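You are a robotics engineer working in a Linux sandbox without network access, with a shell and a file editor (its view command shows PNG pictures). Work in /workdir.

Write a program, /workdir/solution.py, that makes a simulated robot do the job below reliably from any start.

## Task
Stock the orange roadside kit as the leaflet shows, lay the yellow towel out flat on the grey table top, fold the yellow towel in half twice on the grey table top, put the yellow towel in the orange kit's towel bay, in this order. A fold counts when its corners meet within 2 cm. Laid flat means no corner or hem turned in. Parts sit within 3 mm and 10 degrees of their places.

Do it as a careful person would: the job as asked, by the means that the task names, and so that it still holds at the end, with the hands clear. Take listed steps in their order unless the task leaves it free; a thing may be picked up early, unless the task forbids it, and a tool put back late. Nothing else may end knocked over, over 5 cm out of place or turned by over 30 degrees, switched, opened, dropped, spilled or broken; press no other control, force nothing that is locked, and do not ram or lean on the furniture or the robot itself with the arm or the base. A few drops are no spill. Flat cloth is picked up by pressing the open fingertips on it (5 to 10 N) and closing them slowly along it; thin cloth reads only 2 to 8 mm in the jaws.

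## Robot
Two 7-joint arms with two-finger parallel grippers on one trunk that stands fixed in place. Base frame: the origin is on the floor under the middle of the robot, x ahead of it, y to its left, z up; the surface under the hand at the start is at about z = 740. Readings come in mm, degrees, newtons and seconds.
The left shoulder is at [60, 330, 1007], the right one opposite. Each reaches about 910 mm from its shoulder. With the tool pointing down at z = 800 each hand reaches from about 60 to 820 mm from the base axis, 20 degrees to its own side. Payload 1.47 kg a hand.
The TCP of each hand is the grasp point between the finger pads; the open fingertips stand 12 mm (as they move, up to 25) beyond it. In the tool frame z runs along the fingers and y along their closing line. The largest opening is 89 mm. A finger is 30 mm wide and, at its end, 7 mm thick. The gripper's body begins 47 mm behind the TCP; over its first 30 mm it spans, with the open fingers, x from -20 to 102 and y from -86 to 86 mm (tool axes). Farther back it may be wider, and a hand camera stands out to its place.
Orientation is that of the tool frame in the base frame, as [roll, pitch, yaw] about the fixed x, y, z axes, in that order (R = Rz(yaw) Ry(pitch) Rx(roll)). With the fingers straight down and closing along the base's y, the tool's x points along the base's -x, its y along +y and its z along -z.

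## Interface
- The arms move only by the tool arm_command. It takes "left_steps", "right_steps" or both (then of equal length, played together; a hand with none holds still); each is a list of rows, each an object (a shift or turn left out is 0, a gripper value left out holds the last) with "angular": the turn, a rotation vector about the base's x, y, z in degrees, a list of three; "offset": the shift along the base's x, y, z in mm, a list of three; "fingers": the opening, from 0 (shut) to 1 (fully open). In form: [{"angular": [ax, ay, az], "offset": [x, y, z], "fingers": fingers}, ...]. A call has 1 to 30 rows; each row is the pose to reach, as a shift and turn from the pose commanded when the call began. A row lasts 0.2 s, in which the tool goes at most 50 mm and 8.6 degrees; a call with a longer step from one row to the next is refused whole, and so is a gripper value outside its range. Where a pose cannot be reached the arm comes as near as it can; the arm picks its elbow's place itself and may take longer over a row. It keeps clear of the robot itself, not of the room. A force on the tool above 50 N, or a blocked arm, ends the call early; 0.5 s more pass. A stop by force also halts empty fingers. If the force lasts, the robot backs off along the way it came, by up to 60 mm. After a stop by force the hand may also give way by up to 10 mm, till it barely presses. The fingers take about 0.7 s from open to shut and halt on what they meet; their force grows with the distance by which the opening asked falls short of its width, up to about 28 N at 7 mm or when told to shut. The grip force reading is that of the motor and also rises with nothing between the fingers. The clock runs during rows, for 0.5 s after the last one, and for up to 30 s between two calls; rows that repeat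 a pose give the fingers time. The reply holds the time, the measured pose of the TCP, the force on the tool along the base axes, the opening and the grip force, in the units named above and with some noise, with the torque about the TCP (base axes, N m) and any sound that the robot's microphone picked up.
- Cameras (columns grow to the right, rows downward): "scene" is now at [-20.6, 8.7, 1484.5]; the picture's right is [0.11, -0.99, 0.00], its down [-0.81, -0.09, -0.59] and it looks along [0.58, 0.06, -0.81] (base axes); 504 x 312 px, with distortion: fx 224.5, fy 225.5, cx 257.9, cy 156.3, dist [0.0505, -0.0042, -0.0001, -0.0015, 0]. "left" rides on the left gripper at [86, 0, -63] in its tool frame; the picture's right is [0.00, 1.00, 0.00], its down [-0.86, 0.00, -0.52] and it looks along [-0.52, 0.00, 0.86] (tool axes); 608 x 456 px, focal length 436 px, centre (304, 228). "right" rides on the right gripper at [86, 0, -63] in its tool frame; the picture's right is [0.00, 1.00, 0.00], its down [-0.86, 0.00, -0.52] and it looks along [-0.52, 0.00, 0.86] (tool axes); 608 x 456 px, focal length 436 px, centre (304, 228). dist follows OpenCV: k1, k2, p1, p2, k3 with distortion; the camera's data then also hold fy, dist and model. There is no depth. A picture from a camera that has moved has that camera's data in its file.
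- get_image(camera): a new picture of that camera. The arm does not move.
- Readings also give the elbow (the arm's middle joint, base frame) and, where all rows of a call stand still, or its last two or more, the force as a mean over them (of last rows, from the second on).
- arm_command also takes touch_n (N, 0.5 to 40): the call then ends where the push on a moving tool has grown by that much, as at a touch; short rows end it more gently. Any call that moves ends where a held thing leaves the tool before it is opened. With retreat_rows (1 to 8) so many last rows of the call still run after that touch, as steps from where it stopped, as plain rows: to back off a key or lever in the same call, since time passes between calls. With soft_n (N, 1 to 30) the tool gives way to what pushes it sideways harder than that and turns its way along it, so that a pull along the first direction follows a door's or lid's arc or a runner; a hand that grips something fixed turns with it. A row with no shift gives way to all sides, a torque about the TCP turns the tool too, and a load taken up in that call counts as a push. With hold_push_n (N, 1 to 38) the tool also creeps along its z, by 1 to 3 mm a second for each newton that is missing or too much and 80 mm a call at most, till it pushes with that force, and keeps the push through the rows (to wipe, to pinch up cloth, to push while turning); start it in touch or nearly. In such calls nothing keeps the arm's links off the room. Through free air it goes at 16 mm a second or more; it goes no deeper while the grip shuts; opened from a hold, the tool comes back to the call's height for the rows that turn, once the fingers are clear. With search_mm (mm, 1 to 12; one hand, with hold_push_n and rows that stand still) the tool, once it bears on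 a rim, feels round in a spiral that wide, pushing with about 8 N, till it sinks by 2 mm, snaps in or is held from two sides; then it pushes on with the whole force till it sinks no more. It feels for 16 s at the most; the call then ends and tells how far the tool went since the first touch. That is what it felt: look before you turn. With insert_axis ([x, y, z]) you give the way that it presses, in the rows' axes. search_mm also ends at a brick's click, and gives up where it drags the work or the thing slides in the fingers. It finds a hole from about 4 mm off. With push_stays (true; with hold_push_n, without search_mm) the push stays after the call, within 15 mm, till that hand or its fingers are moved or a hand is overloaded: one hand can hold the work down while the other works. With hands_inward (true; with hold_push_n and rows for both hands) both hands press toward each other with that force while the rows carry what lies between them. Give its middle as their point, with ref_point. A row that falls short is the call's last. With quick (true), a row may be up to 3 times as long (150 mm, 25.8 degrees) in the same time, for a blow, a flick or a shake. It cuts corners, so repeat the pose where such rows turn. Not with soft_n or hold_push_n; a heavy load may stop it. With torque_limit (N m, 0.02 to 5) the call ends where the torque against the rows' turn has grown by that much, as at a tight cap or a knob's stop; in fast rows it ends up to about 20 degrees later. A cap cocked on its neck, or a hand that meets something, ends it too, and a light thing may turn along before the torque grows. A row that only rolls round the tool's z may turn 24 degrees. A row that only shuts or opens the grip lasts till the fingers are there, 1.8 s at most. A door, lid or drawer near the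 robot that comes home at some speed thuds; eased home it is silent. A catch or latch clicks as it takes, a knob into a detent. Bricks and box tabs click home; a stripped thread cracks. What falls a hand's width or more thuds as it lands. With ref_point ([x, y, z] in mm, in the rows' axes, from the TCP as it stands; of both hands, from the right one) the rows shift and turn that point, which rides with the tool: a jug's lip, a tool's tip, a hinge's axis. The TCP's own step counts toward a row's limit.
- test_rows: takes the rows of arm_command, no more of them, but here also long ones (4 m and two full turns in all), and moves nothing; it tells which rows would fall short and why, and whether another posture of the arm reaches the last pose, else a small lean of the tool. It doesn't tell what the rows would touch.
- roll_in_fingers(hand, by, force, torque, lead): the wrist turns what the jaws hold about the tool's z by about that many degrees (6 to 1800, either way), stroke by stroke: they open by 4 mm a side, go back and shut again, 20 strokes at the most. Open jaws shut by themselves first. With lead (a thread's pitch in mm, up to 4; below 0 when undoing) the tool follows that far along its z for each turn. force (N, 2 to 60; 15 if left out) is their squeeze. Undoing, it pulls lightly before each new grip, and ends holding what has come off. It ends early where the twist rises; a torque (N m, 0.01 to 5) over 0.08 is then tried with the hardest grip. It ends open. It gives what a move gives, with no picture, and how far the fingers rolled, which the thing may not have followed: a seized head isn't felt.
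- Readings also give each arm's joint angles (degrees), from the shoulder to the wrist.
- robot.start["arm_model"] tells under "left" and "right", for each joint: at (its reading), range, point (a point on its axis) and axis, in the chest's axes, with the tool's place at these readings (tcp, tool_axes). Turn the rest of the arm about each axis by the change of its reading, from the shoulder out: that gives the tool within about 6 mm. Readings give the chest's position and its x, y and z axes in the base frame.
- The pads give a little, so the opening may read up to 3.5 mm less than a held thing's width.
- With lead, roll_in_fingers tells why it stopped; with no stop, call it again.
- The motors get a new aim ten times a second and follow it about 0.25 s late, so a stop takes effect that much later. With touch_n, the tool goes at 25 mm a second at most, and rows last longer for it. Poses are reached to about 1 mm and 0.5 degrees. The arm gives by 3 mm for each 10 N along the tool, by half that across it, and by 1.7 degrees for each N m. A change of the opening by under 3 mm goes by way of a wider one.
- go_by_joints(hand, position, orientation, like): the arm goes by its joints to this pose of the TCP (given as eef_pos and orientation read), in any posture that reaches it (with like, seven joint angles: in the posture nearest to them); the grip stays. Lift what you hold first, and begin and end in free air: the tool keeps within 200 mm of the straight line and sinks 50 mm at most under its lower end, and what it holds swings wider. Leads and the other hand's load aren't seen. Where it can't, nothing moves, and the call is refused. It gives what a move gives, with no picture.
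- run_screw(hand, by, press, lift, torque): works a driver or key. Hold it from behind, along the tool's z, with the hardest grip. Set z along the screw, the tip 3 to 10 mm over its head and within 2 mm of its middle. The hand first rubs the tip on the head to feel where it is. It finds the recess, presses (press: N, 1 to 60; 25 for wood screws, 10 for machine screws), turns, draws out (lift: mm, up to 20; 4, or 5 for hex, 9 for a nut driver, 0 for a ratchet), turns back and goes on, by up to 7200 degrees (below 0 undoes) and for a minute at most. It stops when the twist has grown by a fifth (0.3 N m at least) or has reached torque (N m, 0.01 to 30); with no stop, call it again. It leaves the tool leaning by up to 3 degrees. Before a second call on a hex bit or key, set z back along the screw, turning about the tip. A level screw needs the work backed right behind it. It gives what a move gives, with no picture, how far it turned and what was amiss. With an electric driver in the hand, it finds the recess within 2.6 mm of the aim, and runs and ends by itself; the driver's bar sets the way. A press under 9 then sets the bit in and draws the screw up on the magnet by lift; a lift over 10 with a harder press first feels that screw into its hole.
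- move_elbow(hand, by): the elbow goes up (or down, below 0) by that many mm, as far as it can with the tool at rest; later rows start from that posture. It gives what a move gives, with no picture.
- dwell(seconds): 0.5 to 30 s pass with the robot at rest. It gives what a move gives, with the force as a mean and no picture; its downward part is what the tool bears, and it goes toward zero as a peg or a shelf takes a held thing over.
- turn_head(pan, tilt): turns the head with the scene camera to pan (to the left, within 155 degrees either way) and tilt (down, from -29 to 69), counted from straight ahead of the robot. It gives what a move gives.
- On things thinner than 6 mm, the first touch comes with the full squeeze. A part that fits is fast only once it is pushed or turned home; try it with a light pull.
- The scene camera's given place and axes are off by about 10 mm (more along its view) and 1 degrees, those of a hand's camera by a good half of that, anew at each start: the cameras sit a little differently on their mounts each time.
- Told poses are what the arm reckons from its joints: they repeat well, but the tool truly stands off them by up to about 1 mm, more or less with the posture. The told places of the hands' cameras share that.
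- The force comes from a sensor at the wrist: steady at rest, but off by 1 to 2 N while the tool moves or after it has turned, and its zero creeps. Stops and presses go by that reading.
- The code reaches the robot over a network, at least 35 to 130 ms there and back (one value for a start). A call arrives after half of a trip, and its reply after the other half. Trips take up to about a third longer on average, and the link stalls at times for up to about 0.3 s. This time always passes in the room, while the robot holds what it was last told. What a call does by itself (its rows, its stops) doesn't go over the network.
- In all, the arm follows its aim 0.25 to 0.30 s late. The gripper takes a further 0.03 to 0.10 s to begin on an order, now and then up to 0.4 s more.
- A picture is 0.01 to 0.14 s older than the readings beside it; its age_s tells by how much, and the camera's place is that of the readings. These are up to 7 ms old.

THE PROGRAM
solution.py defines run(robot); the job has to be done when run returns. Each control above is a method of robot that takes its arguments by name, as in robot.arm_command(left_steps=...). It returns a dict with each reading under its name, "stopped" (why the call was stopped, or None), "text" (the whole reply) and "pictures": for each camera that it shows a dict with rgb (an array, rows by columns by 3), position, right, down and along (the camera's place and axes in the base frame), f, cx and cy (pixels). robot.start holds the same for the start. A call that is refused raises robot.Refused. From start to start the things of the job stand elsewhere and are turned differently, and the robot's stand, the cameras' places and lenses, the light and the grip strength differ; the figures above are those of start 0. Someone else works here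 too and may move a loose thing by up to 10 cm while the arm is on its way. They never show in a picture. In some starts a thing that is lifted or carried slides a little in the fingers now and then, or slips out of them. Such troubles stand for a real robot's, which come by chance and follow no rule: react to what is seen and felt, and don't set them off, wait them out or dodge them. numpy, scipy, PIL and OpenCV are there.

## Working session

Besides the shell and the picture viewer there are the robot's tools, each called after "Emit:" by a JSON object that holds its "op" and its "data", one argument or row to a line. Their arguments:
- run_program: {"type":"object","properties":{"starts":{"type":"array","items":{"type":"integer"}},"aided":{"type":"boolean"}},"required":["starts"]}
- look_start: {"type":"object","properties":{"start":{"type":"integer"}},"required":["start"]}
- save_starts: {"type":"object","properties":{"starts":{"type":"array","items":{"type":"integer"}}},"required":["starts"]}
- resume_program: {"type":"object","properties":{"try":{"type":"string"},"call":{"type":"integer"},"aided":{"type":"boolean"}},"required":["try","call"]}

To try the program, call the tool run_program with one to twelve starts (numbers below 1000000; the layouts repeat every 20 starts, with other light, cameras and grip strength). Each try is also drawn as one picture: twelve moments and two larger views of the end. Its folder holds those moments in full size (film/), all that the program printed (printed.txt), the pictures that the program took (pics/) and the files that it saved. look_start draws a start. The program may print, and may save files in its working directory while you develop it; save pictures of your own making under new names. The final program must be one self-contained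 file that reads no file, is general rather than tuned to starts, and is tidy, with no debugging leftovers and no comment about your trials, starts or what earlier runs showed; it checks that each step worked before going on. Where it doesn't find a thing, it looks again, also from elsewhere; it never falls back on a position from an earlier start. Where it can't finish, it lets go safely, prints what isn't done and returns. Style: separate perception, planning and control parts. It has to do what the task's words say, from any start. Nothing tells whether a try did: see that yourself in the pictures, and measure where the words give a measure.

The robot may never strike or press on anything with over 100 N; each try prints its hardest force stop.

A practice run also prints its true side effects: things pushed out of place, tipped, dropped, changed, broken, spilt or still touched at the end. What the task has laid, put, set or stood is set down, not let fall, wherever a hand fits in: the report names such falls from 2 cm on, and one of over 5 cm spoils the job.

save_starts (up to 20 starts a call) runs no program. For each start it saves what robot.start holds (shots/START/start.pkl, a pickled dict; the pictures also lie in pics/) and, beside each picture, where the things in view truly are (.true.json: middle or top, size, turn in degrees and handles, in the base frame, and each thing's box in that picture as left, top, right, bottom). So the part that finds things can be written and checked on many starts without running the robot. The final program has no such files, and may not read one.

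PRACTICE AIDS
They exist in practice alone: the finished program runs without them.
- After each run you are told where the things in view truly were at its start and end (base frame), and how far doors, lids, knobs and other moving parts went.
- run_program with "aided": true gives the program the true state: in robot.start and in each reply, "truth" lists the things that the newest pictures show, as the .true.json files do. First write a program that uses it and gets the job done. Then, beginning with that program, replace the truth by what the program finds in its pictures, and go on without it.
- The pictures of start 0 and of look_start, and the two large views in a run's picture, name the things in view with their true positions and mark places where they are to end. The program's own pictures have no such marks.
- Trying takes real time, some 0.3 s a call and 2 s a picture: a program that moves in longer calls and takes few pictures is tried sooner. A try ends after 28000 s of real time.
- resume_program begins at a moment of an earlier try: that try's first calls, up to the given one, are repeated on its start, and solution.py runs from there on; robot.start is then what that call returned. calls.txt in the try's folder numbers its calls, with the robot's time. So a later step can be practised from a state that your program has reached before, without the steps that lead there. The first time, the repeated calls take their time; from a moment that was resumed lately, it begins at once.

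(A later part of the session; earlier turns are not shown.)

```bash
cd /workdir && cat src/e_reach.py src/f0_bench.py src/f1_partplan.py
```

```text
# =============================================================================
# Planning: reach
# =============================================================================

FULL_OPENING = 89.0
SIDE = {"left": 1.0, "right": -1.0}
OTHER = {"left": "right", "right": "left"}
SHOULDER = {hand: np.array([60.0, 330.0 * side, 1007.0]) for hand, side in SIDE.items()}
UPPER_ARM, FOREARM, FOREARM_DROOP = 297.7, 351.2, 12.75
WRIST_BEHIND, WRIST_ASIDE = 247.0, 76.0
CAMERA_PLACE = np.array([86.0, 0.0, -63.0])
CAMERA_SIGHT = unit([-0.517, 0.0, 0.856])


def tip_length(opening):
    """How far the fingertips stand beyond the TCP."""
    return float(np.interp(opening, (0, 34, 52, 70, 85, 89), (25.6, 25.0, 23.0, 19.2, 13.7, 12.0)))


def azimuth(hand, p):
    return heading(np.asarray(p)[:2] - SHOULDER[hand][:2])


@dataclass
class Posture:
    """An elbow-up arm: how much farther it could stretch, and how far its wrist is bent and rolled."""
    elbow: np.ndarray
    wrist: np.ndarray
    slack: float
    bend: float
    roll: float

    @property
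    def span(self):
        return UPPER_ARM + FOREARM - self.slack


def posture(hand, pose):
    shoulder, pointing = SHOULDER[hand], pose.R[:, 2]
    flange = pose.p - WRIST_BEHIND * pointing
    outward = at_height(along(azimuth(hand, flange)), 0)
    aside = natural = unit(np.cross(pointing, np.cross(UP, outward)))
    for _ in range(4):
        wrist = flange - WRIST_ASIDE * aside
        span = norm(wrist - shoulder)
        cosine = (span ** 2 + FOREARM ** 2 - UPPER_ARM ** 2) / (2 * span * FOREARM)
        slope = math.degrees(math.asin((wrist - shoulder)[2] / span) - math.acos(np.clip(cosine, -1, 1)))
        outward = at_height(along(azimuth(hand, wrist)), 0)
        forearm = along(slope - FOREARM_DROOP) @ [outward, UP]
        sideways = forearm - pointing * (forearm @ pointing)
        way = 1.0 if sideways @ natural > -0.3 * norm(sideways) else -1.0
        aside = unit(way * sideways + 0.1 * natural)
    elbow = wrist - FOREARM * (along(slope) @ [outward, UP])
    return Posture(elbow, wrist, UPPER_ARM + FOREARM - span, way * angle_between(forearm, pointing),
                   heading(aside @ pose.R))


def easy_joints(hand, pose):
    """Rough joint angles of the elbow-up posture for a pose."""
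    arm = posture(hand, pose)
    swing = azimuth(hand, arm.wrist)
    upper = arm.elbow - SHOULDER[hand]
    lean = math.degrees(math.atan2(upper[:2] @ along(swing), upper[2]))
    return [-SIDE[hand] * swing, lean - 10, 0.0, angle_between(upper, arm.wrist - arm.elbow) + 23, 0.0,
            arm.bend, SIDE[hand] * wrap(tool_yaw(pose.R) - swing)]


def leaned(hand, pose, slack=25.0):
    """The pose with the fingers swung outward just as far as the arm's length asks."""
    axis = np.cross(at_height(along(azimuth(hand, pose.p)), 0), UP)
    for lean in range(0, 65, 4):
        trial = Pose(pose.p, turn(axis * lean) @ pose.R)
        if posture(hand, trial).slack > slack:
            break
    return trial


def viewing(point, yaw, tilt, distance):
    """The tool pose whose camera has the point in the middle of its picture."""
    axes = tool_axes(yaw, tilt)
    return Pose(np.asarray(point, float) - axes @ (CAMERA_SIGHT * distance + CAMERA_PLACE), axes)


def wrist_roll(hand, xy, yaw):
    return wrap(yaw - azimuth(hand, xy))


def footprint(xy, yaw):
    """The outline of a hand with its camera, seen from above."""
    return np.float32(Box(xy, yaw).apply([(-62, -88), (60, -88), (125, -45), (125, 45), (60, 88), (-62, 88)]))


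# =============================================================================
# Planning: room for the hands
# =============================================================================

HEAP_HEIGHT = 56.0
TRUNK_FRONT = 128.0


def hand_boxes(opening):
    """The hand as boxes in the tool frame, each by its lowest and its highest corner."""
    tip, half = tip_length(opening), opening / 2
    finger = [((-15, half, tip - 18), (15, half + 7, tip)), ((-15, half, tip - 42), (15, half + 15, tip - 18)),
              ((-18, half, -47), (18, half + 28, tip - 42))]
    mirrored = [((x0, -y1, z0), (x1, -y0, z1)) for (x0, y0, z0), (x1, y1, z1) in finger]
    links = 57 + opening / 3
    body = [((-20, -links, -92), (20, links, tip - 62)), ((-62, -57, -170), (55, 57, -77)),
            ((55, -22, -77), (102, 22, -47)), ((55, -22, -108), (120, 22, -60)), ((-55, -55, -310), (55, 55, -170))]
    return np.array(finger + mirrored + body, float)


def corners_of(boxes):
    return np.vstack([boxes[:, ends, [0, 1, 2]] for ends in itertools.product((0, 1), repeat=3)])


def within_reach(hand, pose, roll=152.0):
    arm = posture(hand, pose)
    return (arm.slack > 10 and arm.span > 118 and 15 < arm.bend < 150 and abs(arm.roll) < roll
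            and pose.apply(corners_of(hand_boxes(FULL_OPENING)))[:, 0].min() > TRUNK_FRONT
            and SIDE[hand] * pose.p[1] > -270)


def way_between(hand, start, goal):
    """Poses along a straight move, with the wrist rolling the way round that it will take."""
    rolls = [wrist_roll(hand, pose.p, tool_yaw(pose.R)) + azimuth(hand, pose.p) for pose in (start, goal)]
    yaw = rolls[1] - rolls[0]
    lean = rotvec_of(turn(-UP * yaw) @ goal.R @ start.R.T)
    count = int(max(norm(goal.p - start.p) / 20, abs(yaw) / 12, 1))
    return [Pose(start.p + (goal.p - start.p) * t, turn(UP * yaw * t) @ turn(lean * t) @ start.R)
            for t in np.linspace(0, 1, count + 1)]


@dataclass
class Bench:
    """What stands where on the table."""
    tray: Box
    board: Box
    leaflet: Box
    towel: Sheet = None
    parts: list = field(default_factory=list)

    @property
    def bay(self):
        return Box(self.tray.apply(BAY_MIDDLE), self.tray.yaw, BAY_SIZE)

    @property
    def middle(self):
        """The middle of the free table between the tray and the board, with room for the hands before the leaflet."""
        front = self.leaflet.apply([(0, -170), (0, 170)])[:, 0].min()
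        return np.array([np.clip(front - 205, *self.tray.centre[0] + np.array([-50, -20])),
                         (self.tray.corners[:, 1].min() + self.board.corners[:, 1].max()) / 2])

    def floor(self, points):
        height = np.full(np.shape(points)[:-1], TABLE_Z)
        inner = replace(self.tray, size=TRAY_SIZE - 14)
        for box, z in ((self.board, BOARD_Z), (self.tray, RIM_Z), (inner, FOAM_Z), (self.bay, BAY_Z)):
            height = np.where((np.abs(box.local(points)) < box.size / 2 + 1).all(axis=-1), z, height)
        return height

    def open_places(self):
        """Everywhere that a loose part can lie in plain view."""
        places = grid_over(Box(self.middle + [90, -20], 0, np.array([640.0, 1160.0])), 5)
        ahead, aside = self.leaflet.local(places).T
        places = places[(ahead < -8) | (np.abs(aside) > LEAFLET_SIZE[1] / 2 + 8)]
        return places[[outside_by(self.towel.outline, place) > 6 for place in places]] if self.towel else places

    def leaflet_points(self):
        face = grid_over(Box(np.array([LEAFLET_SIZE[0] / 2, 0]), 0, LEAFLET_SIZE), 22)
        run, rise = np.outer(along(LEAFLET_SLOPE), face[:, 0])
        points = np.column_stack([self.leaflet.apply(np.column_stack([run, face[:, 1]])), TABLE_Z + rise])
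        edges = points[np.abs(face[:, 1]) > LEAFLET_SIZE[1] / 2 - 1]
        return np.vstack([points, *(edges - np.outer(edges[:, 2] - TABLE_Z, UP) * share for share in np.arange(1, 9) / 8)])

    def towel_points(self):
        places = np.vstack([grid_over(self.towel.box, 16), self.towel.outline[::6]]) if self.towel else []
        insets = [-outside_by(self.towel.outline, place) for place in places]
        return np.reshape([at_height(place, TABLE_Z + min(10 + 2 * inset, HEAP_HEIGHT))
                           for place, inset in zip(places, insets) if inset > -1], (-1, 3))

    def obstacles(self, but=None):
        """Points on everything that stands up from the floor."""
        return np.vstack([self.leaflet_points, self.towel_points, *(part.surface() for part in self.parts if part is not but)])

    def headroom(self, pose, boxes):
        """How high boxes that ride with the tool are above the floor."""
        corners = pose.apply(corners_of(boxes))
        return float((corners[:, 2] - self.floor(corners)).min())


def clearance(pose, boxes, obstacles):
    """How far boxes that ride with the tool are from the nearest obstacle."""
    points = pose.local(obstacles)
    points = points[((points > boxes[:, 0].min(axis=0) - 30) & (points < boxes[:, 1].max(axis=0) + 30)).all(axis=1), None]
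    gaps = np.maximum(np.maximum(boxes[:, 0] - points, points - boxes[:, 1]), 0)
    return math.sqrt((gaps ** 2).sum(axis=2).min(initial=900))


def route(bench, hand, start, goal, boxes, obstacles):
    """Poses from above one pose to above another, as low as the things on the way allow."""
    poses = way_between(hand, start, goal)
    heights = np.array([next((z for z in pose.p[2] + np.arange(0, 320, 8) if bench.headroom(pose.raised(z), boxes) > 14
                              and clearance(pose.raised(z), boxes, obstacles) > 14), pose.p[2] + 320) for pose in poses])
    steps = np.abs(np.subtract.outer(*[np.arange(len(poses))] * 2))
    heights = (heights - 14 * np.maximum(steps - 1, 0)).max(axis=1)
    return [leaned(hand, pose.raised(z), 5) for pose, z in zip(poses, heights)]


# =============================================================================
# Planning: the parts
# =============================================================================

GRIP_DEPTH = 8.0
GRIP_PLAY = 20.0
HOVER_Z = TABLE_Z + 125


@dataclass(frozen=True)
class Hold:
    """A way to take a part: the tool's yaw and tilt in the part's frame, and its pose in the room."""
    yaw: float
    tilt: float
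    pose: Pose


@dataclass(frozen=True)
class Move:
    """A hand takes a part at one pose and leaves it at another: in its hole, or where it can be taken better."""
    hand: str
    part: Part
    pick: Pose
    place: Pose
    final: bool

    @property
    def opening(self):
        return self.part.kind.width + GRIP_PLAY

    @property
    def boxes(self):
        held = self.pick.local(self.part.surface())
        return np.vstack([hand_boxes(self.part.kind.width), [[held.min(axis=0), held.max(axis=0)]]])


def looking_poses(hand, part, bench):
    """Three poses from which the hand's camera sees a part from close by, and from sides as different as can be."""
    point, boxes, obstacles = at_height(part.centre, TABLE_Z + 25), hand_boxes(FULL_OPENING), bench.obstacles()
    outward = azimuth(hand, point)
    choices = [(viewing(point, outward + roll, tilt, distance), abs(tilt) / 4 + abs(roll) / 40 + distance / 8)
               for roll in range(-135, 136, 15) for tilt in (-15, 0, 15, 30, 45, 60) for distance in (190, 250, 320)]
    poses = []
    for roll in (-105, 0, 105):
        wanted = tool_axes(outward + roll) @ CAMERA_SIGHT
        for pose, _ in sorted(choices, key=lambda choice: angle_between(choice[0].R @ CAMERA_SIGHT, wanted) + choice[1]):
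            if (all(angle_between(pose.R @ CAMERA_SIGHT, other.R @ CAMERA_SIGHT) > 18 for other in poses)
                    and within_reach(hand, pose, 140) and clearance(pose, boxes, obstacles) > 16):
                poses.append(pose)
                break
    return sorted(poses, key=lambda pose: wrist_roll(hand, pose.p, tool_yaw(pose.R)))


def holds(hand, part, bench, tilts):
    """The ways to take a part with the fingers closing about level, the easiest first."""
    kind, boxes, choices = part.kind, hand_boxes(part.kind.width), []
    on_flats = part.spin is not None and kind.period < 360 and part.tilt < 1
    anchor = part.frame.apply(UP * (kind.grip_height + GRIP_DEPTH))
    for step, tilt in itertools.product(range(0, 360, 15), tilts):
        yaw = step + (part.spin + 90 if on_flats else 0)
        axes = part.frame.R @ tool_axes(yaw, tilt)
        lean, cant = angle_between(axes[:, 2], -UP), abs(90 - angle_between(axes[:, 1], UP))
        if lean < 51 and cant < (26 if part.tilt < 45 else 10):
            pose = Pose(anchor + axes[:, 2] * (GRIP_DEPTH - tip_length(kind.width)), axes)
            too_deep = max(2 - bench.headroom(pose, boxes), 0) / -axes[2, 2]
            cost = (abs(tilt) + lean ** 2 / 40 + cant / 2 + 2 * too_deep + on_flats * 2 * abs(wrap(step, 60))
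                    + abs(wrist_roll(hand, anchor, tool_yaw(axes))) / 12)
            if too_deep < 7.5:
                choices.append((cost, Hold(yaw, tilt, pose.shifted(-axes[:, 2] * too_deep))))
    return [hold for _, hold in sorted(choices, key=lambda choice: choice[0])]


def setting_pose(part, hold, axes, spot, floor):
    """The pose with given axes in which the held part just bears on the floor at a spot."""
    held = part.moved(hold.pose, Pose(np.zeros(3), axes))
    return Pose(at_height(spot, floor + resting_height(part.kind, held.axis)) - held.centre, axes)


def free_spots(part, bench):
    """Level, roomy spots between the tray and the board that both hands reach, the best first."""
    hull = cv2.convexHull(np.float32([*bench.tray.corners, *bench.board.corners]))
    others = np.vstack([bench.obstacles(but=part)[:, :2], grid_over(bench.tray, 20)])
    choices, spots = [], []
    for spot in grid_over(Box(bench.middle - [0, 120], 0, np.array([360.0, 600.0])), 20):
        room = np.linalg.norm(others - spot, axis=1).min()
        slack = min(posture(hand, Pose(at_height(spot, HOVER_Z), tool_axes(0))).slack for hand in HANDS)
        if (outside_by(hull, spot) < -36 and room > 50 and slack > 25 and abs(spot[1]) < 250
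                and np.ptp(bench.floor(spot + circle(35))) < 1):
            choices.append((min(room, 100) + min(slack, 60) / 2 + spot[1] / 25 - norm(spot - part.centre[:2]) / 25, spot))
    for _, spot in sorted(choices, key=lambda choice: -choice[0]):
        if all(norm(spot - other) > 50 for other in spots):
            spots.append(spot)
    return spots[:10]


class MovePlanner:
    """Finds the next move that brings a part nearer to its hole."""

    def __init__(self, part, hole, bench):
        self.part, self.hole, self.bench = part, hole, bench
        self.obstacles = bench.obstacles(but=part)
        self.boxes = hand_boxes(part.kind.width + GRIP_PLAY)

    def spots(self):
        return free_spots(self.part, self.bench)

    def is_open(self, hand, pose, roll, room, headroom):
        """Whether the hand can come straight down to a pose."""
        return (all(within_reach(hand, pose.shifted(UP * lift), roll) for lift in (0, 80))
                and self.bench.headroom(pose, self.boxes) > headroom
                and all(clearance(pose.shifted(UP * lift), self.boxes, self.obstacles) > room for lift in (0, 35, 80)))

    def into_hole(self, _, hold):
        part, tray = self.part, self.bench.tray
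        spot = tray.apply(self.hole.place)
        yaws = (np.arange(0, 360, 15) if part.spin is None
                else hold.yaw - part.spin + tray.yaw + 180 + np.arange(0, 360, part.kind.period))
        for yaw in sorted(yaws, key=lambda yaw: abs(wrist_roll("left", spot, yaw))):
            pose = setting_pose(part, hold, tool_axes(yaw), spot, BAY_Z)
            too_deep = max(FOAM_Z + tip_length(part.kind.width) - pose.p[2], 0)
            if too_deep < HOLE_DEPTH - 5:
                yield pose.shifted(UP * too_deep)

    def stood_up(self, hand, hold):
        """Upright at a free spot, or leaning no more than it will right itself from."""
        kind = self.part.kind
        most = min(0.55 * heading([kind.height / 2, kind.rings[0, 1]]), abs(hold.tilt))
        for lean, spot in itertools.product(np.arange(0, most + 1, 5), self.spots):
            for roll in sorted(range(-150, 151, 15), key=lambda roll: abs(roll - posture(hand, hold.pose).roll / 2)):
                axes = tool_axes(azimuth(hand, spot) + roll, hold.tilt - lean * np.sign(hold.tilt))
                yield setting_pose(self.part, hold, axes, spot, self.bench.floor(spot))

    def laid_down(self, hand, hold):
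        """On its side at a free spot, with its top away from the robot."""
        for spot, way in itertools.product(self.spots, (0, 45, -45, 75, -75)):
            axes = tool_axes(azimuth(hand, spot) + way + 180 * (hold.tilt < 0), hold.tilt - 90 * np.sign(hold.tilt))
            yield setting_pose(self.part, hold, axes, spot, self.bench.floor(spot))

    def best_move(self):
        aims = [("left", self.into_hole, (0,))] * (self.part.tilt < 1)
        aims += [(hand, self.stood_up, range(-70, 81, 10)) for hand in ("right", "left")]
        aims += [(hand, self.laid_down, [*range(-160, -50, 10), *range(60, 161, 10)]) for hand in ("right", "left")]
        for hand, places, tilts in aims:
            choices = holds(hand, self.part, self.bench, tilts)
            final = places == self.into_hole
            for (roll, room), hold in itertools.product(((120, 10), (152, 10), (152, 4)), choices):
                if self.is_open(hand, hold.pose, roll, room, 1):
                    for place in places(hand, hold):
                        if self.is_open(hand, place, roll, room, -1 if final else 1 + abs(hold.tilt) * (abs(hold.tilt) < 81) / 20):
                            return Move(hand, self.part, hold.pose, place, final)
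        return None
```

```bash
cd /workdir && cat src/g_rig.py src/h_stock.py
```

```text
# =============================================================================
# Control: the robot
# =============================================================================

GIVE_PER_NEWTON = 0.3
TURN_PER_TORQUE = 1.9


class Trouble(Exception):
    """A step did not work; the message says which."""


class Rig:
    """The robot's controls in terms of poses, with the last readings."""

    def __init__(self, robot):
        self.robot = robot
        self.reading = robot.start
        self.aim = {hand: self.pose(hand) for hand in HANDS}
        self.lens = {camera: Lens(picture) for camera, picture in robot.start["pictures"].items()}
        self.zero = {hand: np.zeros(6) for hand in HANDS}
        self.roll_sign = {}
        for hand in HANDS:
            model = robot.start["arm_model"][hand]
            self.roll_sign[hand] = -np.sign(np.dot(model["axis"][6], self.aim[hand].R[:, 2]))

    def pose(self, hand):
        axes = Rotation.from_euler("xyz", self.reading[hand + "_orientation"], degrees=True)
        return Pose(np.array(self.reading[hand + "_eef_pos"], float), axes.as_matrix())

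    def width(self, hand):
        return self.reading[hand + "_width"]

    def wrench(self, hand):
        return np.r_[self.reading[hand + "_contact_force"], self.reading[hand + "_moment"]] - self.zero[hand]

    def force(self, hand):
        return self.wrench(hand)[:3]

    def rocking(self, hand):
        """The torque (N m) by which one fingertip bears more than the other."""
        force, moment = self.wrench(hand).reshape(2, 3) @ self.pose(hand).R
        return moment[0] + force[1] * tip_length(self.width(hand)) / 1000

    def tare(self, hands):
        for hand in hands:
            self.zero[hand] = self.zero[hand] + self.wrench(hand)

    def push_reading(self, hands, push):
        """What the sensors read when the tools truly push that hard."""
        return float(np.clip(push - np.mean([self.zero[hand][:3] @ self.aim[hand].R[:, 2] for hand in hands]), 1, 38))

    def joints(self, hand):
        return np.array(self.reading[hand + "_joint angles"], float)

    def roll(self, hand):
        return self.roll_sign[hand] * self.joints(hand)[6]

    def turn_head(self, pan, tilt):
        self.reading = self.robot.turn_head(pan=pan, tilt=tilt)

    def picture(self, camera):
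        reply = self.robot.get_image(camera=camera)
        return View(reply["pictures"][camera], self.lens[camera], camera in HANDS)

    def rows(self, hand, path):
        aim = self.aim[hand]
        return [{"offset": (pose.p - aim.p).tolist(), "angular": rotvec_of(pose.R @ aim.R.T).tolist()}
                for pose in path]

    def play(self, paths, openings=None, **options):
        """Run pose lists of equal length, with one opening (mm) a row; gives the reason of a stop."""
        first, count = 0, len(next(iter(paths.values())))
        while first < count:
            size = min(self._rows_in_call(hand, path[first:first + 30]) for hand, path in paths.items())
            chunks = {hand: path[first:first + size] for hand, path in paths.items()}
            steps = {hand + "_steps": self.rows(hand, chunk) for hand, chunk in chunks.items()}
            for rows in steps.values():
                for row, opening in zip(rows, [] if openings is None else openings[first:]):
                    row["fingers"] = float(np.clip(opening / FULL_OPENING, 0, 1))
            self.reading = self.robot.arm_command(**steps, **options)
            stopped = self.reading["stopped"] or next((key for key in self.reading if "out of reach" in key), None)
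            for hand, chunk in chunks.items():
                self._note_aim(hand, chunk[-1], "hold_push_n" in options)
            if stopped:
                return stopped
            first += size
        return None

    def _rows_in_call(self, hand, path):
        """A call's turn is kept under half a turn, where rotation vectors flip."""
        return next((k for k, pose in enumerate(path) if k and norm(rotvec_of(pose.R @ self.aim[hand].R.T)) > 160), len(path))

    def _note_aim(self, hand, asked, pushed=False):
        """Rows count from the commanded pose, which lies deeper than the measured one under a push."""
        now = self.pose(hand)
        push = -self.force(hand) @ now.R[:, 2]
        if pushed or (push > 3 and (asked.p - now.p) @ now.R[:, 2] > 1):
            now = now.shifted(now.R[:, 2] * GIVE_PER_NEWTON * max(push, 0))
        keep_place = not pushed and norm(now.p - asked.p) < 1.6
        keep_turn = norm(rotvec_of(now.R @ asked.R.T)) < (2.0 if pushed else 0.9)
        self.aim[hand] = Pose(asked.p if keep_place else now.p, asked.R if keep_turn else now.R)

    def is_at(self, hand, pose, within=6.0):
        now = self.pose(hand)
        return norm(now.p - pose.p) < within and norm(rotvec_of(now.R @ pose.R.T)) < within / 2

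    def _yaw_change(self, hand, start, goal, roll):
        """The way round that keeps the last joint near its middle, and that joint's angle after it."""
        swing = wrap(azimuth(hand, goal.p) - azimuth(hand, start.p))
        change = wrap(tool_yaw(goal.R) - tool_yaw(start.R))
        if abs(roll + change - swing) > 195:
            change -= 360 * np.sign(roll + change - swing)
        return change, roll + change - swing

    def glide(self, goals, speed=45.0, spin=8.0, opening=None, rest=0, **options):
        """Move on straight legs through each hand's pose or poses, at mm and degrees a row."""
        legs = {hand: goal if isinstance(goal, list) else [goal] for hand, goal in goals.items()}
        paths = {hand: [] for hand in goals}
        rolls = {hand: self.roll(hand) for hand in goals}
        for ends in zip(*legs.values()):
            moves, count = {}, 1
            for hand, end in zip(legs, ends):
                start = paths[hand][-1] if paths[hand] else self.aim[hand]
                yaw, rolls[hand] = self._yaw_change(hand, start, end, rolls[hand])
                lean = rotvec_of(turn([0, 0, -yaw]) @ end.R @ start.R.T)
                moves[hand] = start, end.p - start.p, yaw, lean
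                count = max(count, math.ceil(max(norm(end.p - start.p) / speed, norm(lean + UP * yaw) / spin)))
            for hand, (start, shift, yaw, lean) in moves.items():
                paths[hand] += [Pose(start.p + shift * t, turn(UP * yaw * t) @ turn(lean * t) @ start.R)
                                for t in np.arange(1, count + 1) / count]
        paths = {hand: path + path[-1:] * rest for hand, path in paths.items()}
        if speed > 49 or spin > 8.4:
            options["quick"] = True
        count = len(next(iter(paths.values())))
        return self.play(paths, None if opening is None else [opening] * count, **options)

    def shift(self, hand, offset, **options):
        return self.glide({hand: self.aim[hand].shifted(offset)}, **options)

    def fingers(self, hands, openings, **options):
        return self.play({hand: [self.aim[hand]] * len(openings) for hand in hands}, list(openings), **options)

    def bear(self, hands, opening, push, rows=1, drift=0.0):
        """Keep the fingertips pressed down at an opening, and turn the hands so that both tips share the load."""
        paths = {hand: [Pose(self.aim[hand].p + drift,
                             self.aim[hand].R @ turn([TURN_PER_TORQUE * self.rocking(hand), 0, 0]))] * rows
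                 for hand in hands}
        return self.play(paths, [opening] * rows, hold_push_n=self.push_reading(hands, push))

    def rest(self, seconds=0.5):
        self.reading = self.robot.dwell(seconds=seconds)

    def repose(self, hand, pose):
        """Go by the joints to a pose, with the elbow up and the wrist mid-range; tells if that was possible."""
        angles = Rotation.from_matrix(pose.R).as_euler("xyz", degrees=True)
        try:
            self.reading = self.robot.go_by_joints(hand=hand, position=pose.p.tolist(),
                                                   orientation=angles.tolist(), like=easy_joints(hand, pose))
        except self.robot.Refused:
            return False
        self._note_aim(hand, pose)
        return True

    def move(self, goals, **options):
        """Glide, and take any stop as trouble."""
        stopped = self.glide(goals, **options)
        if stopped:
            raise Trouble(f"a move ended early: {stopped}")

    def is_twisted(self, hand, roll=None):
        """Whether the elbow has wandered, or would wander while the wrist rolls to a given angle."""
        joints = self.joints(hand)
        return abs(joints[2]) > 45 or abs(joints[4]) > 60 or (roll is not None and abs(self.roll(hand) - roll) > 135)

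    def travel(self, goals, opening=None, rest=0):
        """Go briskly through free air; an arm that is twisted or cannot follow is first put into its easy posture."""
        rolls = {hand: wrist_roll(hand, goal.p, tool_yaw(goal.R)) for hand, goal in goals.items()}
        for hand in goals:
            if self.is_twisted(hand, rolls[hand]):
                self.park(hand, rolls[hand])
        if self.glide(goals, speed=70, spin=16, opening=opening, rest=rest):
            for hand in goals:
                self.park(hand, rolls[hand], by_joints=True)
            self.move(goals, speed=70, spin=16, opening=opening, rest=rest)

    def park(self, hand, roll=0.0, by_joints=False):
        place = np.array([380.0, 520.0 * SIDE[hand], 1040.0])
        home = Pose(place, tool_axes(azimuth(hand, place) + roll))
        if self.aim[hand].p[2] < 900:
            self.glide({hand: leaned(hand, self.aim[hand].raised(930))}, speed=70, spin=16)
        if by_joints or self.is_twisted(hand, roll):
            if norm(self.aim[hand].p - place) > 150:
                swing = turn(UP * wrap(azimuth(hand, place) - azimuth(hand, self.aim[hand].p)))
                self.glide({hand: Pose(place, tool_axes(tool_yaw(swing @ self.aim[hand].R)))}, speed=70, spin=16)
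            if self.repose(hand, home):
                return
        if not self.is_at(hand, home) and self.glide({hand: home}, speed=70, spin=16):
            self.repose(hand, home)


# =============================================================================
# Control: looking round
# =============================================================================

class Surveyor:
    """Finds out what stands where; each survey looks from slightly different places."""

    def __init__(self, rig):
        self.rig = rig
        self.calibrated = set()
        self.shifts = itertools.cycle(np.array([(0, 0), (-20, 30), (15, -30), (-30, -15)]))

    def overview(self):
        """The rough places of the tray on the left, the board on the right and the leaflet behind them."""
        for hand in HANDS:
            self.rig.park(hand, by_joints=not self.calibrated)
        sought = {"tray": (TRAY_RIM, Box(np.array([500.0, 350.0]), 0, TRAY_SIZE)),
                  "board": (BOARD, Box(np.array([480.0, -260.0]), 0, BOARD_SIZE)),
                  "leaflet": (LEAFLET, Box(np.array([720.0, 50.0]), 0))}
        found = dict.fromkeys(sought)
        for pan, tilt in ((0, 50), (20, 58), (-20, 42)):
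            self.rig.turn_head(pan, tilt)
            view = self.rig.picture("scene")
            for name, (pattern, region) in sought.items():
                found[name] = found[name] or find_pattern(pattern, [view], region, 330, 36)
            if all(found.values()):
                return Bench(**found)
        raise Trouble("not in sight: the " + " and the ".join(name for name in found if not found[name]))

    def views(self, targets, stands):
        """Both hands' pictures of their targets, from stands given as (offset, yaw, tilt, distance)."""
        views = {hand: [] for hand in HANDS}
        for offset, yaw, tilt, distance in stands:
            self.rig.travel({hand: viewing(at_height(target + offset, BOARD_Z), yaw * SIDE[hand], tilt, distance)
                             for hand, target in zip(HANDS, targets)}, FULL_OPENING, rest=2)
            for hand in HANDS:
                views[hand].append(self.rig.picture(hand))
        return views

    def survey(self):
        """The bench with all parts that are in view, and the holes that are still empty."""
        rough, shift = self.overview(), next(self.shifts)
        targets = rough.tray.apply(FOAM_MIDDLE), rough.board.centre
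        close = self.views(targets, (((-50, 0), 0, 20, 365), (shift / 2, -60, 0, 265), (0, 0, 0, 245), (0, 70, 20, 285)))
        for hand, target, z in zip(HANDS, targets, (FOAM_Z, BOARD_Z)):
            if hand not in self.calibrated and not calibrate(self.rig.lens[hand], close[hand], target, z):
                raise Trouble(f"the {hand} camera could not be calibrated")
            self.calibrated.add(hand)
        wide = self.views((rough.middle + shift + [0, 170], rough.middle + shift - [0, 290]),
                          [((-30, y), 0, 31, 470) for y in (150, 0, -150)] + [((190, y), 0, 45, 480) for y in (-150, 0, 150)])
        wide = wide["left"] + wide["right"]
        bench = Bench(find_pattern(TRAY_RIM, close["left"], rough.tray, 50, 8),
                      find_pattern(BOARD, wide[6:9], rough.board, 50, 8),
                      find_pattern(LEAFLET, wide[3:5], rough.leaflet, 60, 8) or rough.leaflet,
                      max(filter(None, map(find_towel, wide[:3] + wide[6:9])), default=None,
                          key=lambda sheet: (sheet.whole, -sheet.share if sheet.whole else sheet.share)))
        if not bench.tray or not bench.board:
            raise Trouble("the tray or the board is no longer where it was seen")
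        empty = [hole for hole in HOLES if not is_filled(hole, bench.tray, close["left"], 5.0)]
        if empty:
            bench.tray = find_pattern(pattern_of(empty), close["left"], bench.tray, 6, 0) or bench.tray
        bench.parts = [seated_part(hole, bench.tray) for hole in HOLES if hole not in empty]
        views = wide + close["left"] + close["right"]
        for view, points in itertools.product(views, [bench.leaflet_points] + [part.surface() for part in bench.parts]):
            view.hide(points)
        bench.parts += find_parts([hole.name for hole in empty], views, bench.open_places(), bench.floor)
        return bench, empty


# =============================================================================
# Control: the parts
# =============================================================================

class Stocker:
    """Brings loose parts into their holes; the right hand passes on what the left one cannot take well."""

    def __init__(self, rig, bench):
        self.rig, self.bench = rig, bench

    def look(self, hand, pose):
        rig, roll = self.rig, wrist_roll(hand, pose.p, tool_yaw(pose.R))
        for again in (False, True):
            if again or rig.is_twisted(hand):
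                rig.park(hand, roll, by_joints=True)
            path = route(self.bench, hand, rig.aim[hand], pose, hand_boxes(FULL_OPENING), self.bench.obstacles())
            if not rig.glide({hand: path[1:-1:2] + path[-1:]}, speed=70, spin=13, opening=FULL_OPENING, rest=1):
                return rig.picture(hand)
        raise Trouble(f"the {hand} hand cannot get where it has to look")

    def inspect(self, hand, part):
        """The part as the hand's camera sees it from close by; it is followed if it has been shifted."""
        rig, bench = self.rig, self.bench
        poses = looking_poses(hand, part, bench)
        views = [self.look(hand, pose) for pose in (poses if rig.roll(hand) < 0 else poses[::-1])]
        fit = fit_part(part.name, views, part.centre, bench.floor, 15)
        if not fit or fit.score < 0.8 * part.kind.least:
            raise Trouble(f"the {part.name} is no longer where it was seen")
        return self.note(part, replace(fit, spin=find_spin(fit, views) if fit.kind.mark else None))

    def note(self, before, after):
        self.bench.parts[self.bench.parts.index(before)] = after
        return after

    def is_holding(self, move):
        return abs(self.rig.width(move.hand) - move.part.kind.width) < 5

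    def feel_down(self, hand, pose, beyond, force=3.0):
        """Sink slowly to a pose or at most `beyond` it, until something bears; gives the height left above it."""
        self.rig.tare([hand])
        self.rig.glide({hand: pose.shifted(-beyond * UP)}, speed=2.2, touch_n=force)
        return self.rig.pose(hand).p[2] - pose.p[2]

    def pick(self, move):
        rig, hand, part = self.rig, move.hand, move.part
        view = self.look(hand, move.pick.raised(max(HOVER_Z, move.pick.p[2] + 45)))
        if view.shows(part.surface()).mean() > 0.7 and not is_there(part, [view], 5.0):
            raise Trouble(f"the {part.name} is no longer where it was seen")
        rig.fingers([hand], [move.opening])
        rig.move({hand: move.pick.shifted(UP * (part.kind.height - part.kind.grip_height + 12))}, speed=25)
        if rig.glide({hand: move.pick}, speed=5, touch_n=5.0) and not rig.is_at(hand, move.pick, 3):
            raise Trouble(f"the fingers met something beside the {part.name}")
        rig.fingers([hand], [part.kind.width + 6, 0])
        if not self.is_holding(move):
            raise Trouble(f"the {part.name} is not in the fingers")

    def carry(self, move, goal):
        rig, hand = self.rig, move.hand
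        path = route(self.bench, hand, rig.aim[hand], goal, move.boxes, self.bench.obstacles(but=move.part))
        rig.glide({hand: path + [goal]}, speed=24, spin=8.3, rest=2)
        if not self.is_holding(move):
            raise Trouble(f"the {move.part.name} has slipped out of the fingers")
        if not rig.is_at(hand, goal):
            raise Trouble(f"the {move.part.name} could not be carried to its place")

    def set_down(self, move, pose):
        self.carry(move, pose.shifted(UP * 10))
        self.feel_down(move.hand, pose, 12, 2.5)

    def insert(self, move):
        rig, hand, place = self.rig, move.hand, move.place
        depth = FOAM_Z - move.part.moved(move.pick, place).frame.p[2]
        self.carry(move, place.shifted(UP * (depth + 20)))
        tray = find_pattern(TRAY_RIM, [rig.picture(hand)], self.bench.tray, 4, 0, 0.05)
        CHECK.append(tray)
        rig.move({hand: place.shifted(UP * (depth + 6))}, speed=10, rest=2)
        if self.feel_down(hand, place, 3) > depth / 2:
            rig.play({hand: [rig.aim[hand]] * 3}, hold_push_n=rig.push_reading([hand], 6), search_mm=5)
            if rig.pose(hand).p[2] - place.p[2] > depth / 2:
                raise Trouble(f"the {move.part.name} does not go into its hole")

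    def let_go(self, move):
        rig, hand, width = self.rig, move.hand, move.part.kind.width
        rig.fingers([hand], [width + 4, move.opening])
        clear = max(HOVER_Z, rig.aim[hand].p[2] + 45)
        rig.glide({hand: [rig.aim[hand].shifted(UP * 12), leaned(hand, rig.aim[hand].raised(clear), 5)]}, speed=20)

    def make(self, move):
        """Carry out a move; a part that does not get to its place is put back where it was."""
        try:
            self.pick(move)
            if move.final:
                self.insert(move)
            else:
                self.set_down(move, move.place)
        except Trouble:
            if self.is_holding(move):
                try:
                    self.set_down(move, move.pick)
                except Trouble:
                    self.feel_down(move.hand, self.rig.aim[move.hand], 250 * self.is_holding(move))
            raise
        finally:
            self.let_go(move)

    def fill(self, hole, move):
        """Bring a part into a hole by as many moves as it takes; the first is planned from the survey."""
        part, seen_by = move.part, None
        for _ in range(12):
            if not move:
                break
            self.rig.park(OTHER[move.hand])
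            if seen_by != move.hand and (move.final or not seen_by):
                part, seen_by = self.inspect(move.hand, part), move.hand
            else:
                self.make(move)
                if move.final:
                    part = self.note(part, seated_part(hole, self.bench.tray))
                    if not is_filled(hole, self.bench.tray, [self.look("left", self.rig.aim["left"])]):
                        raise Trouble(f"the {part.name} does not sit in its hole")
                    return
                left = part.moved(move.pick, move.place)
                part, seen_by = self.note(part, replace(left, axis=UP) if left.tilt < 45 else left), None
            move = MovePlanner(part, hole, self.bench).best_move()
        raise Trouble(f"no way was found to bring the {part.name} into its hole")

    def stock(self, holes):
        """Fill holes in the order of the leaflet's steps, within a step the standing parts first."""
        holes = list(holes)
        while holes:
            pairs = [(hole, part) for hole in holes for part in self.bench.parts
                     if hole.step == holes[0].step and part.name == hole.name and not part.sunk]
            for hole, part in sorted(pairs, key=lambda pair: pair[1].tilt > 45):
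                move = MovePlanner(part, hole, self.bench).best_move()
                if move:
                    self.fill(hole, move)
                    holes.remove(hole)
                    break
            else:
                raise Trouble(f"no {holes[0].name} is within reach")


CHECK = []
```

```bash
cd /workdir && cat src/d_towelsee.py src/f2_towelplan.py
```

```text
# =============================================================================
# Perception: the towel
# =============================================================================

CLOTH_Z = TABLE_Z + 2
TOWEL_SIDE = 294.0


@dataclass
class Corner:
    """Where two edges of an outline meet or would meet: their directions, straight runs and the cloth's shortfall."""
    tip: np.ndarray
    edges: np.ndarray
    runs: np.ndarray
    bluntness: float
    roughness: float = 0.0

    @property
    def angle(self):
        return angle_between(*self.edges)

    @property
    def inward(self):
        return unit(self.edges.sum(axis=0))

    @property
    def merit(self):
        """Above zero for what looks like one of the cloth's own corners, lying flat."""
        return (min(self.runs.min(), 80) - 2 * abs(self.angle - 92) - min(4 * self.bluntness, 8 + self.bluntness / 2)
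                - 25 * self.roughness)


@dataclass
class Sheet:
    """The towel as it lies: its outline, whether all of that was seen, and the box that fits its sides."""
    outline: np.ndarray
    whole: bool
    corners: list
    box: Box

    @property
    def share(self):
        return cv2.contourArea(np.float32(self.outline)) / TOWEL_SIDE ** 2

    @property
    def overhang(self):
        return max(outside_by(self.box.corners, point) for point in self.outline)

    @property
    def gaps(self):
        """How far the cloth stays away from each corner of its box."""
        return np.array([outside_by(self.outline, corner) for corner in self.box.corners])

    @property
    def tips(self):
        """Where the hems would meet near each corner of the box."""
        tips = []
        for xy, gap in zip(self.box.corners, self.gaps):
            offsets = np.abs(Box(xy, self.box.yaw).local(self.outline))
            ring = np.abs(np.hypot(*offsets.T) - 1.6 * gap - 40) < 27
            sides = [self.outline[ring & (offsets.argmax(axis=1) == axis)] for axis in (0, 1)]
            tip = crossing(*map(fit_line, sides)) if min(map(len, sides)) > 4 else xy
            tips.append(tip if norm(tip - xy) < 2 * gap + 5 else xy)
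        return np.array(tips)

    @property
    def flaws(self):
        """Corners that are turned in or end a pleated hem, each with the box's axis along which to wipe."""
        tips, gaps = self.tips, self.gaps
        flaws = {k: 1 for k in range(4) if outside_by(self.outline, tips[k]) > 10}
        for k, ends in enumerate(((0, 1), (1, 2), (2, 3), (3, 0))):
            if norm(tips[ends[0]] - tips[ends[1]]) < TOWEL_SIDE - 16:
                flaws[max(ends, key=gaps.item)] = k % 2
        return flaws


def towel_mask(view):
    yellow = (view.yellow > 0.52) & (view.red > -0.05) & (view.red < 0.36) & view.clear
    yellow = cv2.morphologyEx(np.uint8(yellow), cv2.MORPH_CLOSE, np.ones((5, 5), np.uint8))
    return ndimage.binary_fill_holes(yellow)


def fit_line(points):
    """A point on the line through the points, and its direction from first to last."""
    middle = points.mean(axis=0)
    direction = np.linalg.svd(points - middle, full_matrices=False)[2][0]
    return middle, direction * np.sign(direction @ (points[-1] - points[0]) + 1e-9)


def crossing(line, other):
    (p, u), (q, v) = line, other
    return p + u * ((q - p) @ across(v)) / (u @ across(v) + 1e-9)


def straight_run(points):
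    length = 6
    while length < len(points):
        chord = across(unit(points[length] - points[0]))
        if np.abs((points[:length] - points[0]) @ chord).max() > 1.2 + 0.05 * length:
            break
        length += 1
    return 2.0 * (length + 2)


def corner_between(outline, first, last, span):
    """The corner of the edges that leave an outline's samples `first` and `last`, judged from `span` samples."""
    steps = np.arange(3, min(170, len(outline) // 2))
    sides = [outline[(first - steps) % len(outline)], outline[(last + steps) % len(outline)]]
    lines = [fit_line(side[:span]) for side in sides]
    tip = crossing(*lines)
    return Corner(tip, np.array([line[1] for line in lines]), np.array([straight_run(side) for side in sides]),
                  abs(outside_by(outline, tip)))


def sharp_corners(outline):
    back, ahead = np.roll(outline, 9, axis=0) - outline, np.roll(outline, -9, axis=0) - outline
    sharpness = (back * ahead).sum(axis=1) / (np.linalg.norm(back, axis=1) * np.linalg.norm(ahead, axis=1) + 1e-9)
    for i in np.flatnonzero((sharpness == ndimage.maximum_filter1d(sharpness, 15, mode="wrap")) & (sharpness > -0.75)):
        if outside_by(outline, outline[i] + (back[i] + ahead[i]) / 2) < 0:
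            corner = corner_between(outline, i, i, 12)
            yield corner if corner.bluntness < 4 else replace(corner, tip=outline[i], bluntness=8.0)


def cut_corners(outline):
    """Square corners that are cut short by a dog-ear."""
    vertices = cv2.approxPolyDP(np.float32(outline), 4.5, True)[:, 0]
    ends = sorted(np.linalg.norm(outline - vertex, axis=1).argmin() for vertex in vertices)
    edges = [(a, b) for a, b in zip(ends, ends[1:] + ends[:1]) if norm(outline[a] - outline[b]) > 55]
    for (_, first), (last, _) in itertools.permutations(edges, 2):
        if 0 < (last - first) % len(outline) < 60:
            corner = corner_between(outline, first, last, 36)
            if corner.merit > 25 and 4 < outside_by(outline, corner.tip) < 50:
                yield corner


def find_corners(outline):
    corners = []
    for corner in sorted([*sharp_corners(outline), *cut_corners(outline)], key=lambda corner: -corner.merit):
        if all(norm(corner.tip - other.tip) > 15 + 1.8 * other.bluntness for other in corners):
            corners.append(corner)
    return corners


def fit_box(outline):
    """The box through the middle stretches of an outline's four sides."""
    yaw = wrap(cv2.minAreaRect(np.float32(outline))[2], 90)
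    for _ in range(3):
        axes = np.array([along(yaw), along(yaw + 90)])
        local = outline @ axes.T
        size = np.ptp(local, axis=0)
        scaled = 2 * (local - local.min(axis=0)) / size - 1
        limits, slants = np.zeros((2, 2)), []
        for k, (end, sign) in itertools.product((0, 1), enumerate((-1, 1))):
            side = local[(np.abs(scaled[:, 1 - k]) < 0.7) & (sign * scaled[:, k] > 0)]
            if len(side) < 8:
                limits[k, end] = sign * (sign * local[:, k]).max()
                continue
            limits[k, end] = np.median(side[:, k])
            slants.append(((2 * k - 1) * np.polyfit(side[:, 1 - k], side[:, k], 1)[0], size[1 - k] ** 2))
        box = Box(limits.mean(axis=1) @ axes, yaw, limits[:, 1] - limits[:, 0])
        if slants:
            slopes, weights = zip(*slants)
            yaw += float(np.clip(math.degrees(np.average(slopes, weights=weights)), -3, 3))
    return box


def roughness(view, shading, corner):
    """From 0 to 1: how plainly hems or wrinkles show inside a corner."""
    steps = np.dstack(np.meshgrid(*[np.arange(8, 90, 1.5)] * 2))
    points = np.dstack([corner.tip + steps @ corner.edges, np.full(steps.shape[:2], CLOTH_Z)])
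    slopes = cv2.remap(shading, np.float32(view.project(points)), None, cv2.INTER_LINEAR)
    return float(np.interp(np.percentile(slopes, 97.5), (0.008, 0.022), (0, 1)))


def find_towel(view, z=CLOTH_Z):
    mask = np.uint8(towel_mask(view))
    contours, _ = cv2.findContours(mask, cv2.RETR_EXTERNAL, cv2.CHAIN_APPROX_NONE)
    if not contours:
        return None
    pixels = ndimage.gaussian_filter1d(np.float64(max(contours, key=cv2.contourArea)[:, 0]), 1.0, axis=0, mode="wrap")
    outline = resample(view.on_plane(pixels, z)[:, :2])
    if len(outline) < 100 or cv2.contourArea(np.float32(outline)) < 3000:
        return None
    margin = cv2.erode(np.uint8(view.clear), np.ones((7, 7), np.uint8), borderValue=0)
    whole = bool(margin[tuple(np.int32(pixels).T[::-1])].all())
    shading = (ndimage.gaussian_gradient_magnitude(np.log(np.float32(view.rgb[..., :2]).mean(axis=2) + 8), 2.0)
               * cv2.erode(mask, np.ones((15, 15), np.uint8)))
    corners = [replace(corner, roughness=roughness(view, shading, corner)) for corner in find_corners(outline)
               if view.shows([at_height(corner.tip + 12 * along(way), z) for way in range(0, 360, 45)]).all()]
    return Sheet(outline, whole, corners, fit_box(outline))


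def lies_open(sheet):
    return sheet.share > 0.88 and sheet.box.size.min() > TOWEL_SIDE - 14 and sheet.gaps.max() < 45


def lies_flat(sheet):
    return sheet.share > 0.955 and sheet.box.size.min() > TOWEL_SIDE - 9 and not sheet.flaws


def lies_folded(sheet, folds):
    """A ply that is short on one side sticks out on the other, so a tight outline means that the corners meet."""
    excess = sheet.box.size - TOWEL_SIDE / np.array([2, folds])
    return -12 < excess.min() and excess.max() < 7 and sheet.overhang < 9 and sheet.gaps.max() < 14


# =============================================================================
# Planning: the towel
# =============================================================================

@dataclass(frozen=True)
class Pinch:
    """The openings through which the pressed fingertips gather cloth, and the widths of a good grip."""
    openings: tuple
    widths: tuple
    push: float = 10.0


@dataclass(frozen=True)
class Grip:
    spot: np.ndarray
    yaw: float


CORNER_PINCH = Pinch((52, 39, 26, 13), (1.3, 18.0))
HEM_PINCH = Pinch((50, 37, 25, 12), (1.4, 3.6))
STRIP_PINCH = Pinch((62, 46, 31, 15), (3.5, 9.0))
CREASE_SCOOP = Pinch((44, 33, 22, 12), (2.2, 12.0))
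WIPE_PUSH, WIPE_OPENING = 3.0, 12.0

# A stroke is a list of (way along the table, height of the TCP above it, lean of the wrist along the way).
LAY = ((-150, 290, 0), (-120, 258, 0), (-70, 238, 0), (40, 115, 0), (96, 50, 0), (86, 34, 0), (104, 34, 0))
FIRST_FOLD = ((-120, 170, 0), (-95, 140, 0), (-40, 122, 0), (65, 33, 35))
SECOND_FOLD = ((-150, 155, 0), (-135, 132, 0), (-60, 118, 10), (10, 90, 30), (60, 55, 42), (110, 32, 42))
STOW = ((-170, 60, 30), (-60, 60, 30), (66, 40, 30))


def stroke(grips, origin, way, points):
    """Hand poses for a stroke; the grips give each hand's offset from the line, and its yaw."""
    return {hand: [leaned(hand, Pose(at_height(origin + grip.spot + along(way) * run, TABLE_Z + height),
                                     turn(at_height(along(way + 90) * lean, 0)) @ tool_axes(grip.yaw)))
                   for run, height, lean in points]
            for hand, grip in grips.items()}


def hanging_path(grips, middle, way):
    """Hand poses that lift two grips and swing them side by side, to where a laying stroke begins."""
    frame, hang = grip_frame(grips), middle + along(way) * LAY[0][0]
    paths = {hand: [] for hand in grips}
    for share, height in ((0, 110), (0.33, 220), (0.67, 300), (1, 335)):
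        stage = Box(frame.centre + (hang - frame.centre) * share, frame.yaw * (1 - share))
        for hand, grip in in_frame(grips, frame).items():
            pose = Pose(at_height(stage.apply(grip.spot), TABLE_Z + height), tool_axes(stage.yaw + grip.yaw))
            paths[hand].append(leaned(hand, pose))
    return paths


def abreast(grips, span):
    return {hand: Grip(np.array([0.0, SIDE[hand] * span / 2]), grip.yaw) for hand, grip in grips.items()}


def in_frame(grips, box):
    return {hand: Grip(box.local(grip.spot), grip.yaw - box.yaw) for hand, grip in grips.items()}


def apart(grips):
    return cv2.intersectConvexConvex(*(footprint(grip.spot, grip.yaw) for grip in grips.values()))[0] == 0


def can_pinch(hand, grip, bench, opening=52.0):
    pose = Pose(at_height(grip.spot, TABLE_Z + 25), tool_axes(grip.yaw))
    floors = bench.floor(Box(grip.spot, grip.yaw, np.array([36.0, opening + 20])).corners)
    return (posture(hand, pose).slack > 6 and abs(wrist_roll(hand, grip.spot, grip.yaw)) < 165
            and np.ptp(floors) < 1 and clearance(pose, hand_boxes(opening), bench.leaflet_points) > 5)


def can_hang(grips, bench):
    """Whether the wrists can roll far enough to bring the hands side by side."""
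    for (hand, grip), run in itertools.product(grips.items(), (-150, 150)):
        swing = wrap(azimuth(hand, bench.middle + [run, 120 * SIDE[hand]]) - azimuth(hand, grip.spot))
        if abs(wrist_roll(hand, grip.spot, grip.yaw) - grip_frame(grips).yaw - swing) > 168:
            return False
    return True


def corner_grips(corner, body):
    """Both ways to pinch a corner: along the edge that runs with `body` if it is square, else along its middle."""
    if 62 < corner.angle < 118 and corner.runs.min() > 35:
        side = along(heading(corner.inward) + 45 * np.sign(across(corner.inward) @ body))
        spot = corner.tip + side * 36 + across(side) * 18 * np.sign(across(side) @ corner.inward)
        spot = spot + corner.inward * (corner.bluntness - 20 if 20 < corner.bluntness < 99 else 0)
    else:
        side, spot = corner.inward, corner.tip + corner.inward * 33
    return [Grip(spot, wrap(heading(side) + way)) for way in (90, -90)]


def hem_likeness(sheet, right, left):
    """How much two corners look like the ends of one hem, with the cloth on one side of them."""
    length, line = norm(left.tip - right.tip), unit(left.tip - right.tip)
    beside = (sheet.outline - right.tip) @ across(line)
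    score = np.interp(length, (0, 255, 280, 308, 330), (0, 65, 100, 100, 30)) - 0.6 * min(beside.max(), -beside.min())
    for corner, toward in ((right, line), (left, -line)):
        astray = min(angle_between(edge, toward) for edge in corner.edges)
        score += np.clip(corner.merit, -15, 80) * np.interp(astray, (12, 35), (1.0, 0.5))
    return score


def spreading_grips(sheet, bench, tried):
    """The pair of grips that promises to open the towel most; a pair round a middle already `tried` counts for less."""
    choices = []
    for right, left in itertools.permutations(sheet.corners, 2):
        line = unit(left.tip - right.tip)
        skew = abs(wrap(heading(line) - 90))
        if skew > 100:
            continue
        body = across(line) * np.sign((sheet.outline.mean(axis=0) - right.tip) @ across(line))
        likeness = hem_likeness(sheet, right, left) - 0.1 * skew
        for pair in itertools.product(corner_grips(left, body), corner_grips(right, body)):
            grips = dict(zip(HANDS, pair))
            repeats = sum(norm(grip_frame(grips).centre - middle) < 45 for middle in tried)
            awkward = sum(max(abs(wrist_roll(hand, grip.spot, grip.yaw)) - 135, 0) / 3
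                          - 3 * SIDE[hand] * along(grip.yaw) @ line for hand, grip in grips.items())
            choices.append((likeness - 35 * repeats - awkward, grips))
    for score, grips in sorted(choices, key=lambda choice: -choice[0]):
        if apart(grips) and can_hang(grips, bench) and all(can_pinch(hand, grip, bench) for hand, grip in grips.items()):
            return score, grips
    return -math.inf, None


def drawing_grips(sheet, bench, tried):
    """For a heap: a hand, its grip on the best corner, and that grip drawn out to a corner of the work space."""
    choices = []
    for corner, hand in itertools.product(sheet.corners, HANDS):
        outward = min((45 * SIDE[hand], 135 * SIDE[hand]), key=lambda way: corner.inward @ along(way))
        swing = wrap(outward - heading(-corner.inward))
        for grip in corner_grips(corner, corner.edges[0]) + corner_grips(corner, corner.edges[1]):
            goal = Grip(Box(bench.middle + along(outward) * 200, swing).apply(grip.spot - corner.tip), grip.yaw + swing)
            if can_pinch(hand, grip, bench) and can_pinch(hand, goal, bench):
                repeats = sum(norm(grip.spot - spot) < 45 for spot in tried)
                awkward = abs(swing) / 4 + abs(wrap(grip.yaw - 90 * SIDE[hand])) / 30
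                choices.append((corner.merit - 35 * repeats - awkward, hand, grip, goal))
    return max(choices, key=lambda choice: choice[0])[1:] if choices else None


def wiping_grips(sheet, index, axis, bench):
    """The hand that wipes along a hem into a corner, both hands' first grips, and the wiper's last spot."""
    tip, gap = sheet.box.corners[index], sheet.gaps[index]
    inward = (-np.sign(sheet.box.local(tip))[:, None] * sheet.box.axes)[[axis, 1 - axis]]
    first, last, hold = tip + np.array([(1.5 * gap + 48, 14 + gap / 3), (11, 13), (262, 24)]) @ inward
    leftward = np.array([0, 1] if axis else [np.sign(tip[1]), 0])
    wiper = "left" if (first - hold) @ leftward > 0 else "right"
    way = heading(inward[0])
    for yaw in sorted((way + 90, way - 90), key=lambda yaw: abs(wrap(yaw))) + [way + 180]:
        for hold_yaw in (way, way + 90, way - 90):
            grips = {wiper: Grip(first, yaw), OTHER[wiper]: Grip(hold, hold_yaw)}
            if (apart(grips) and can_pinch(wiper, Grip(last, yaw), bench, WIPE_OPENING)
                    and all(can_pinch(hand, grip, bench, WIPE_OPENING) for hand, grip in grips.items())):
                return wiper, grips, last
    return None


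def grip_frame(grips):
    """The frame whose y runs from the right grip to the left one."""
    right, left = grips["right"].spot, grips["left"].spot
    return Box((right + left) / 2, wrap(heading(left - right) - 90))


def first_fold_grips(box):
    return {hand: Grip(box.apply([0, SIDE[hand] * (box.size[1] / 2 - 16)]), box.yaw + 90 * SIDE[hand]) for hand in HANDS}


def second_fold_grips(box):
    """Left on the crease and right on the hems, as near together as the backs of the hands allow."""
    near = 16 - box.size[0] / 2
    return {"left": Grip(box.apply([near + 125, 0]), box.yaw), "right": Grip(box.apply([near, 0]), box.yaw + 180)}


def scoop_grip(box):
    """One finger on the folded towel, the other on the table beyond its crease."""
    return {"left": Grip(box.apply([0, box.size[1] / 2 - 6]), box.yaw)}
```

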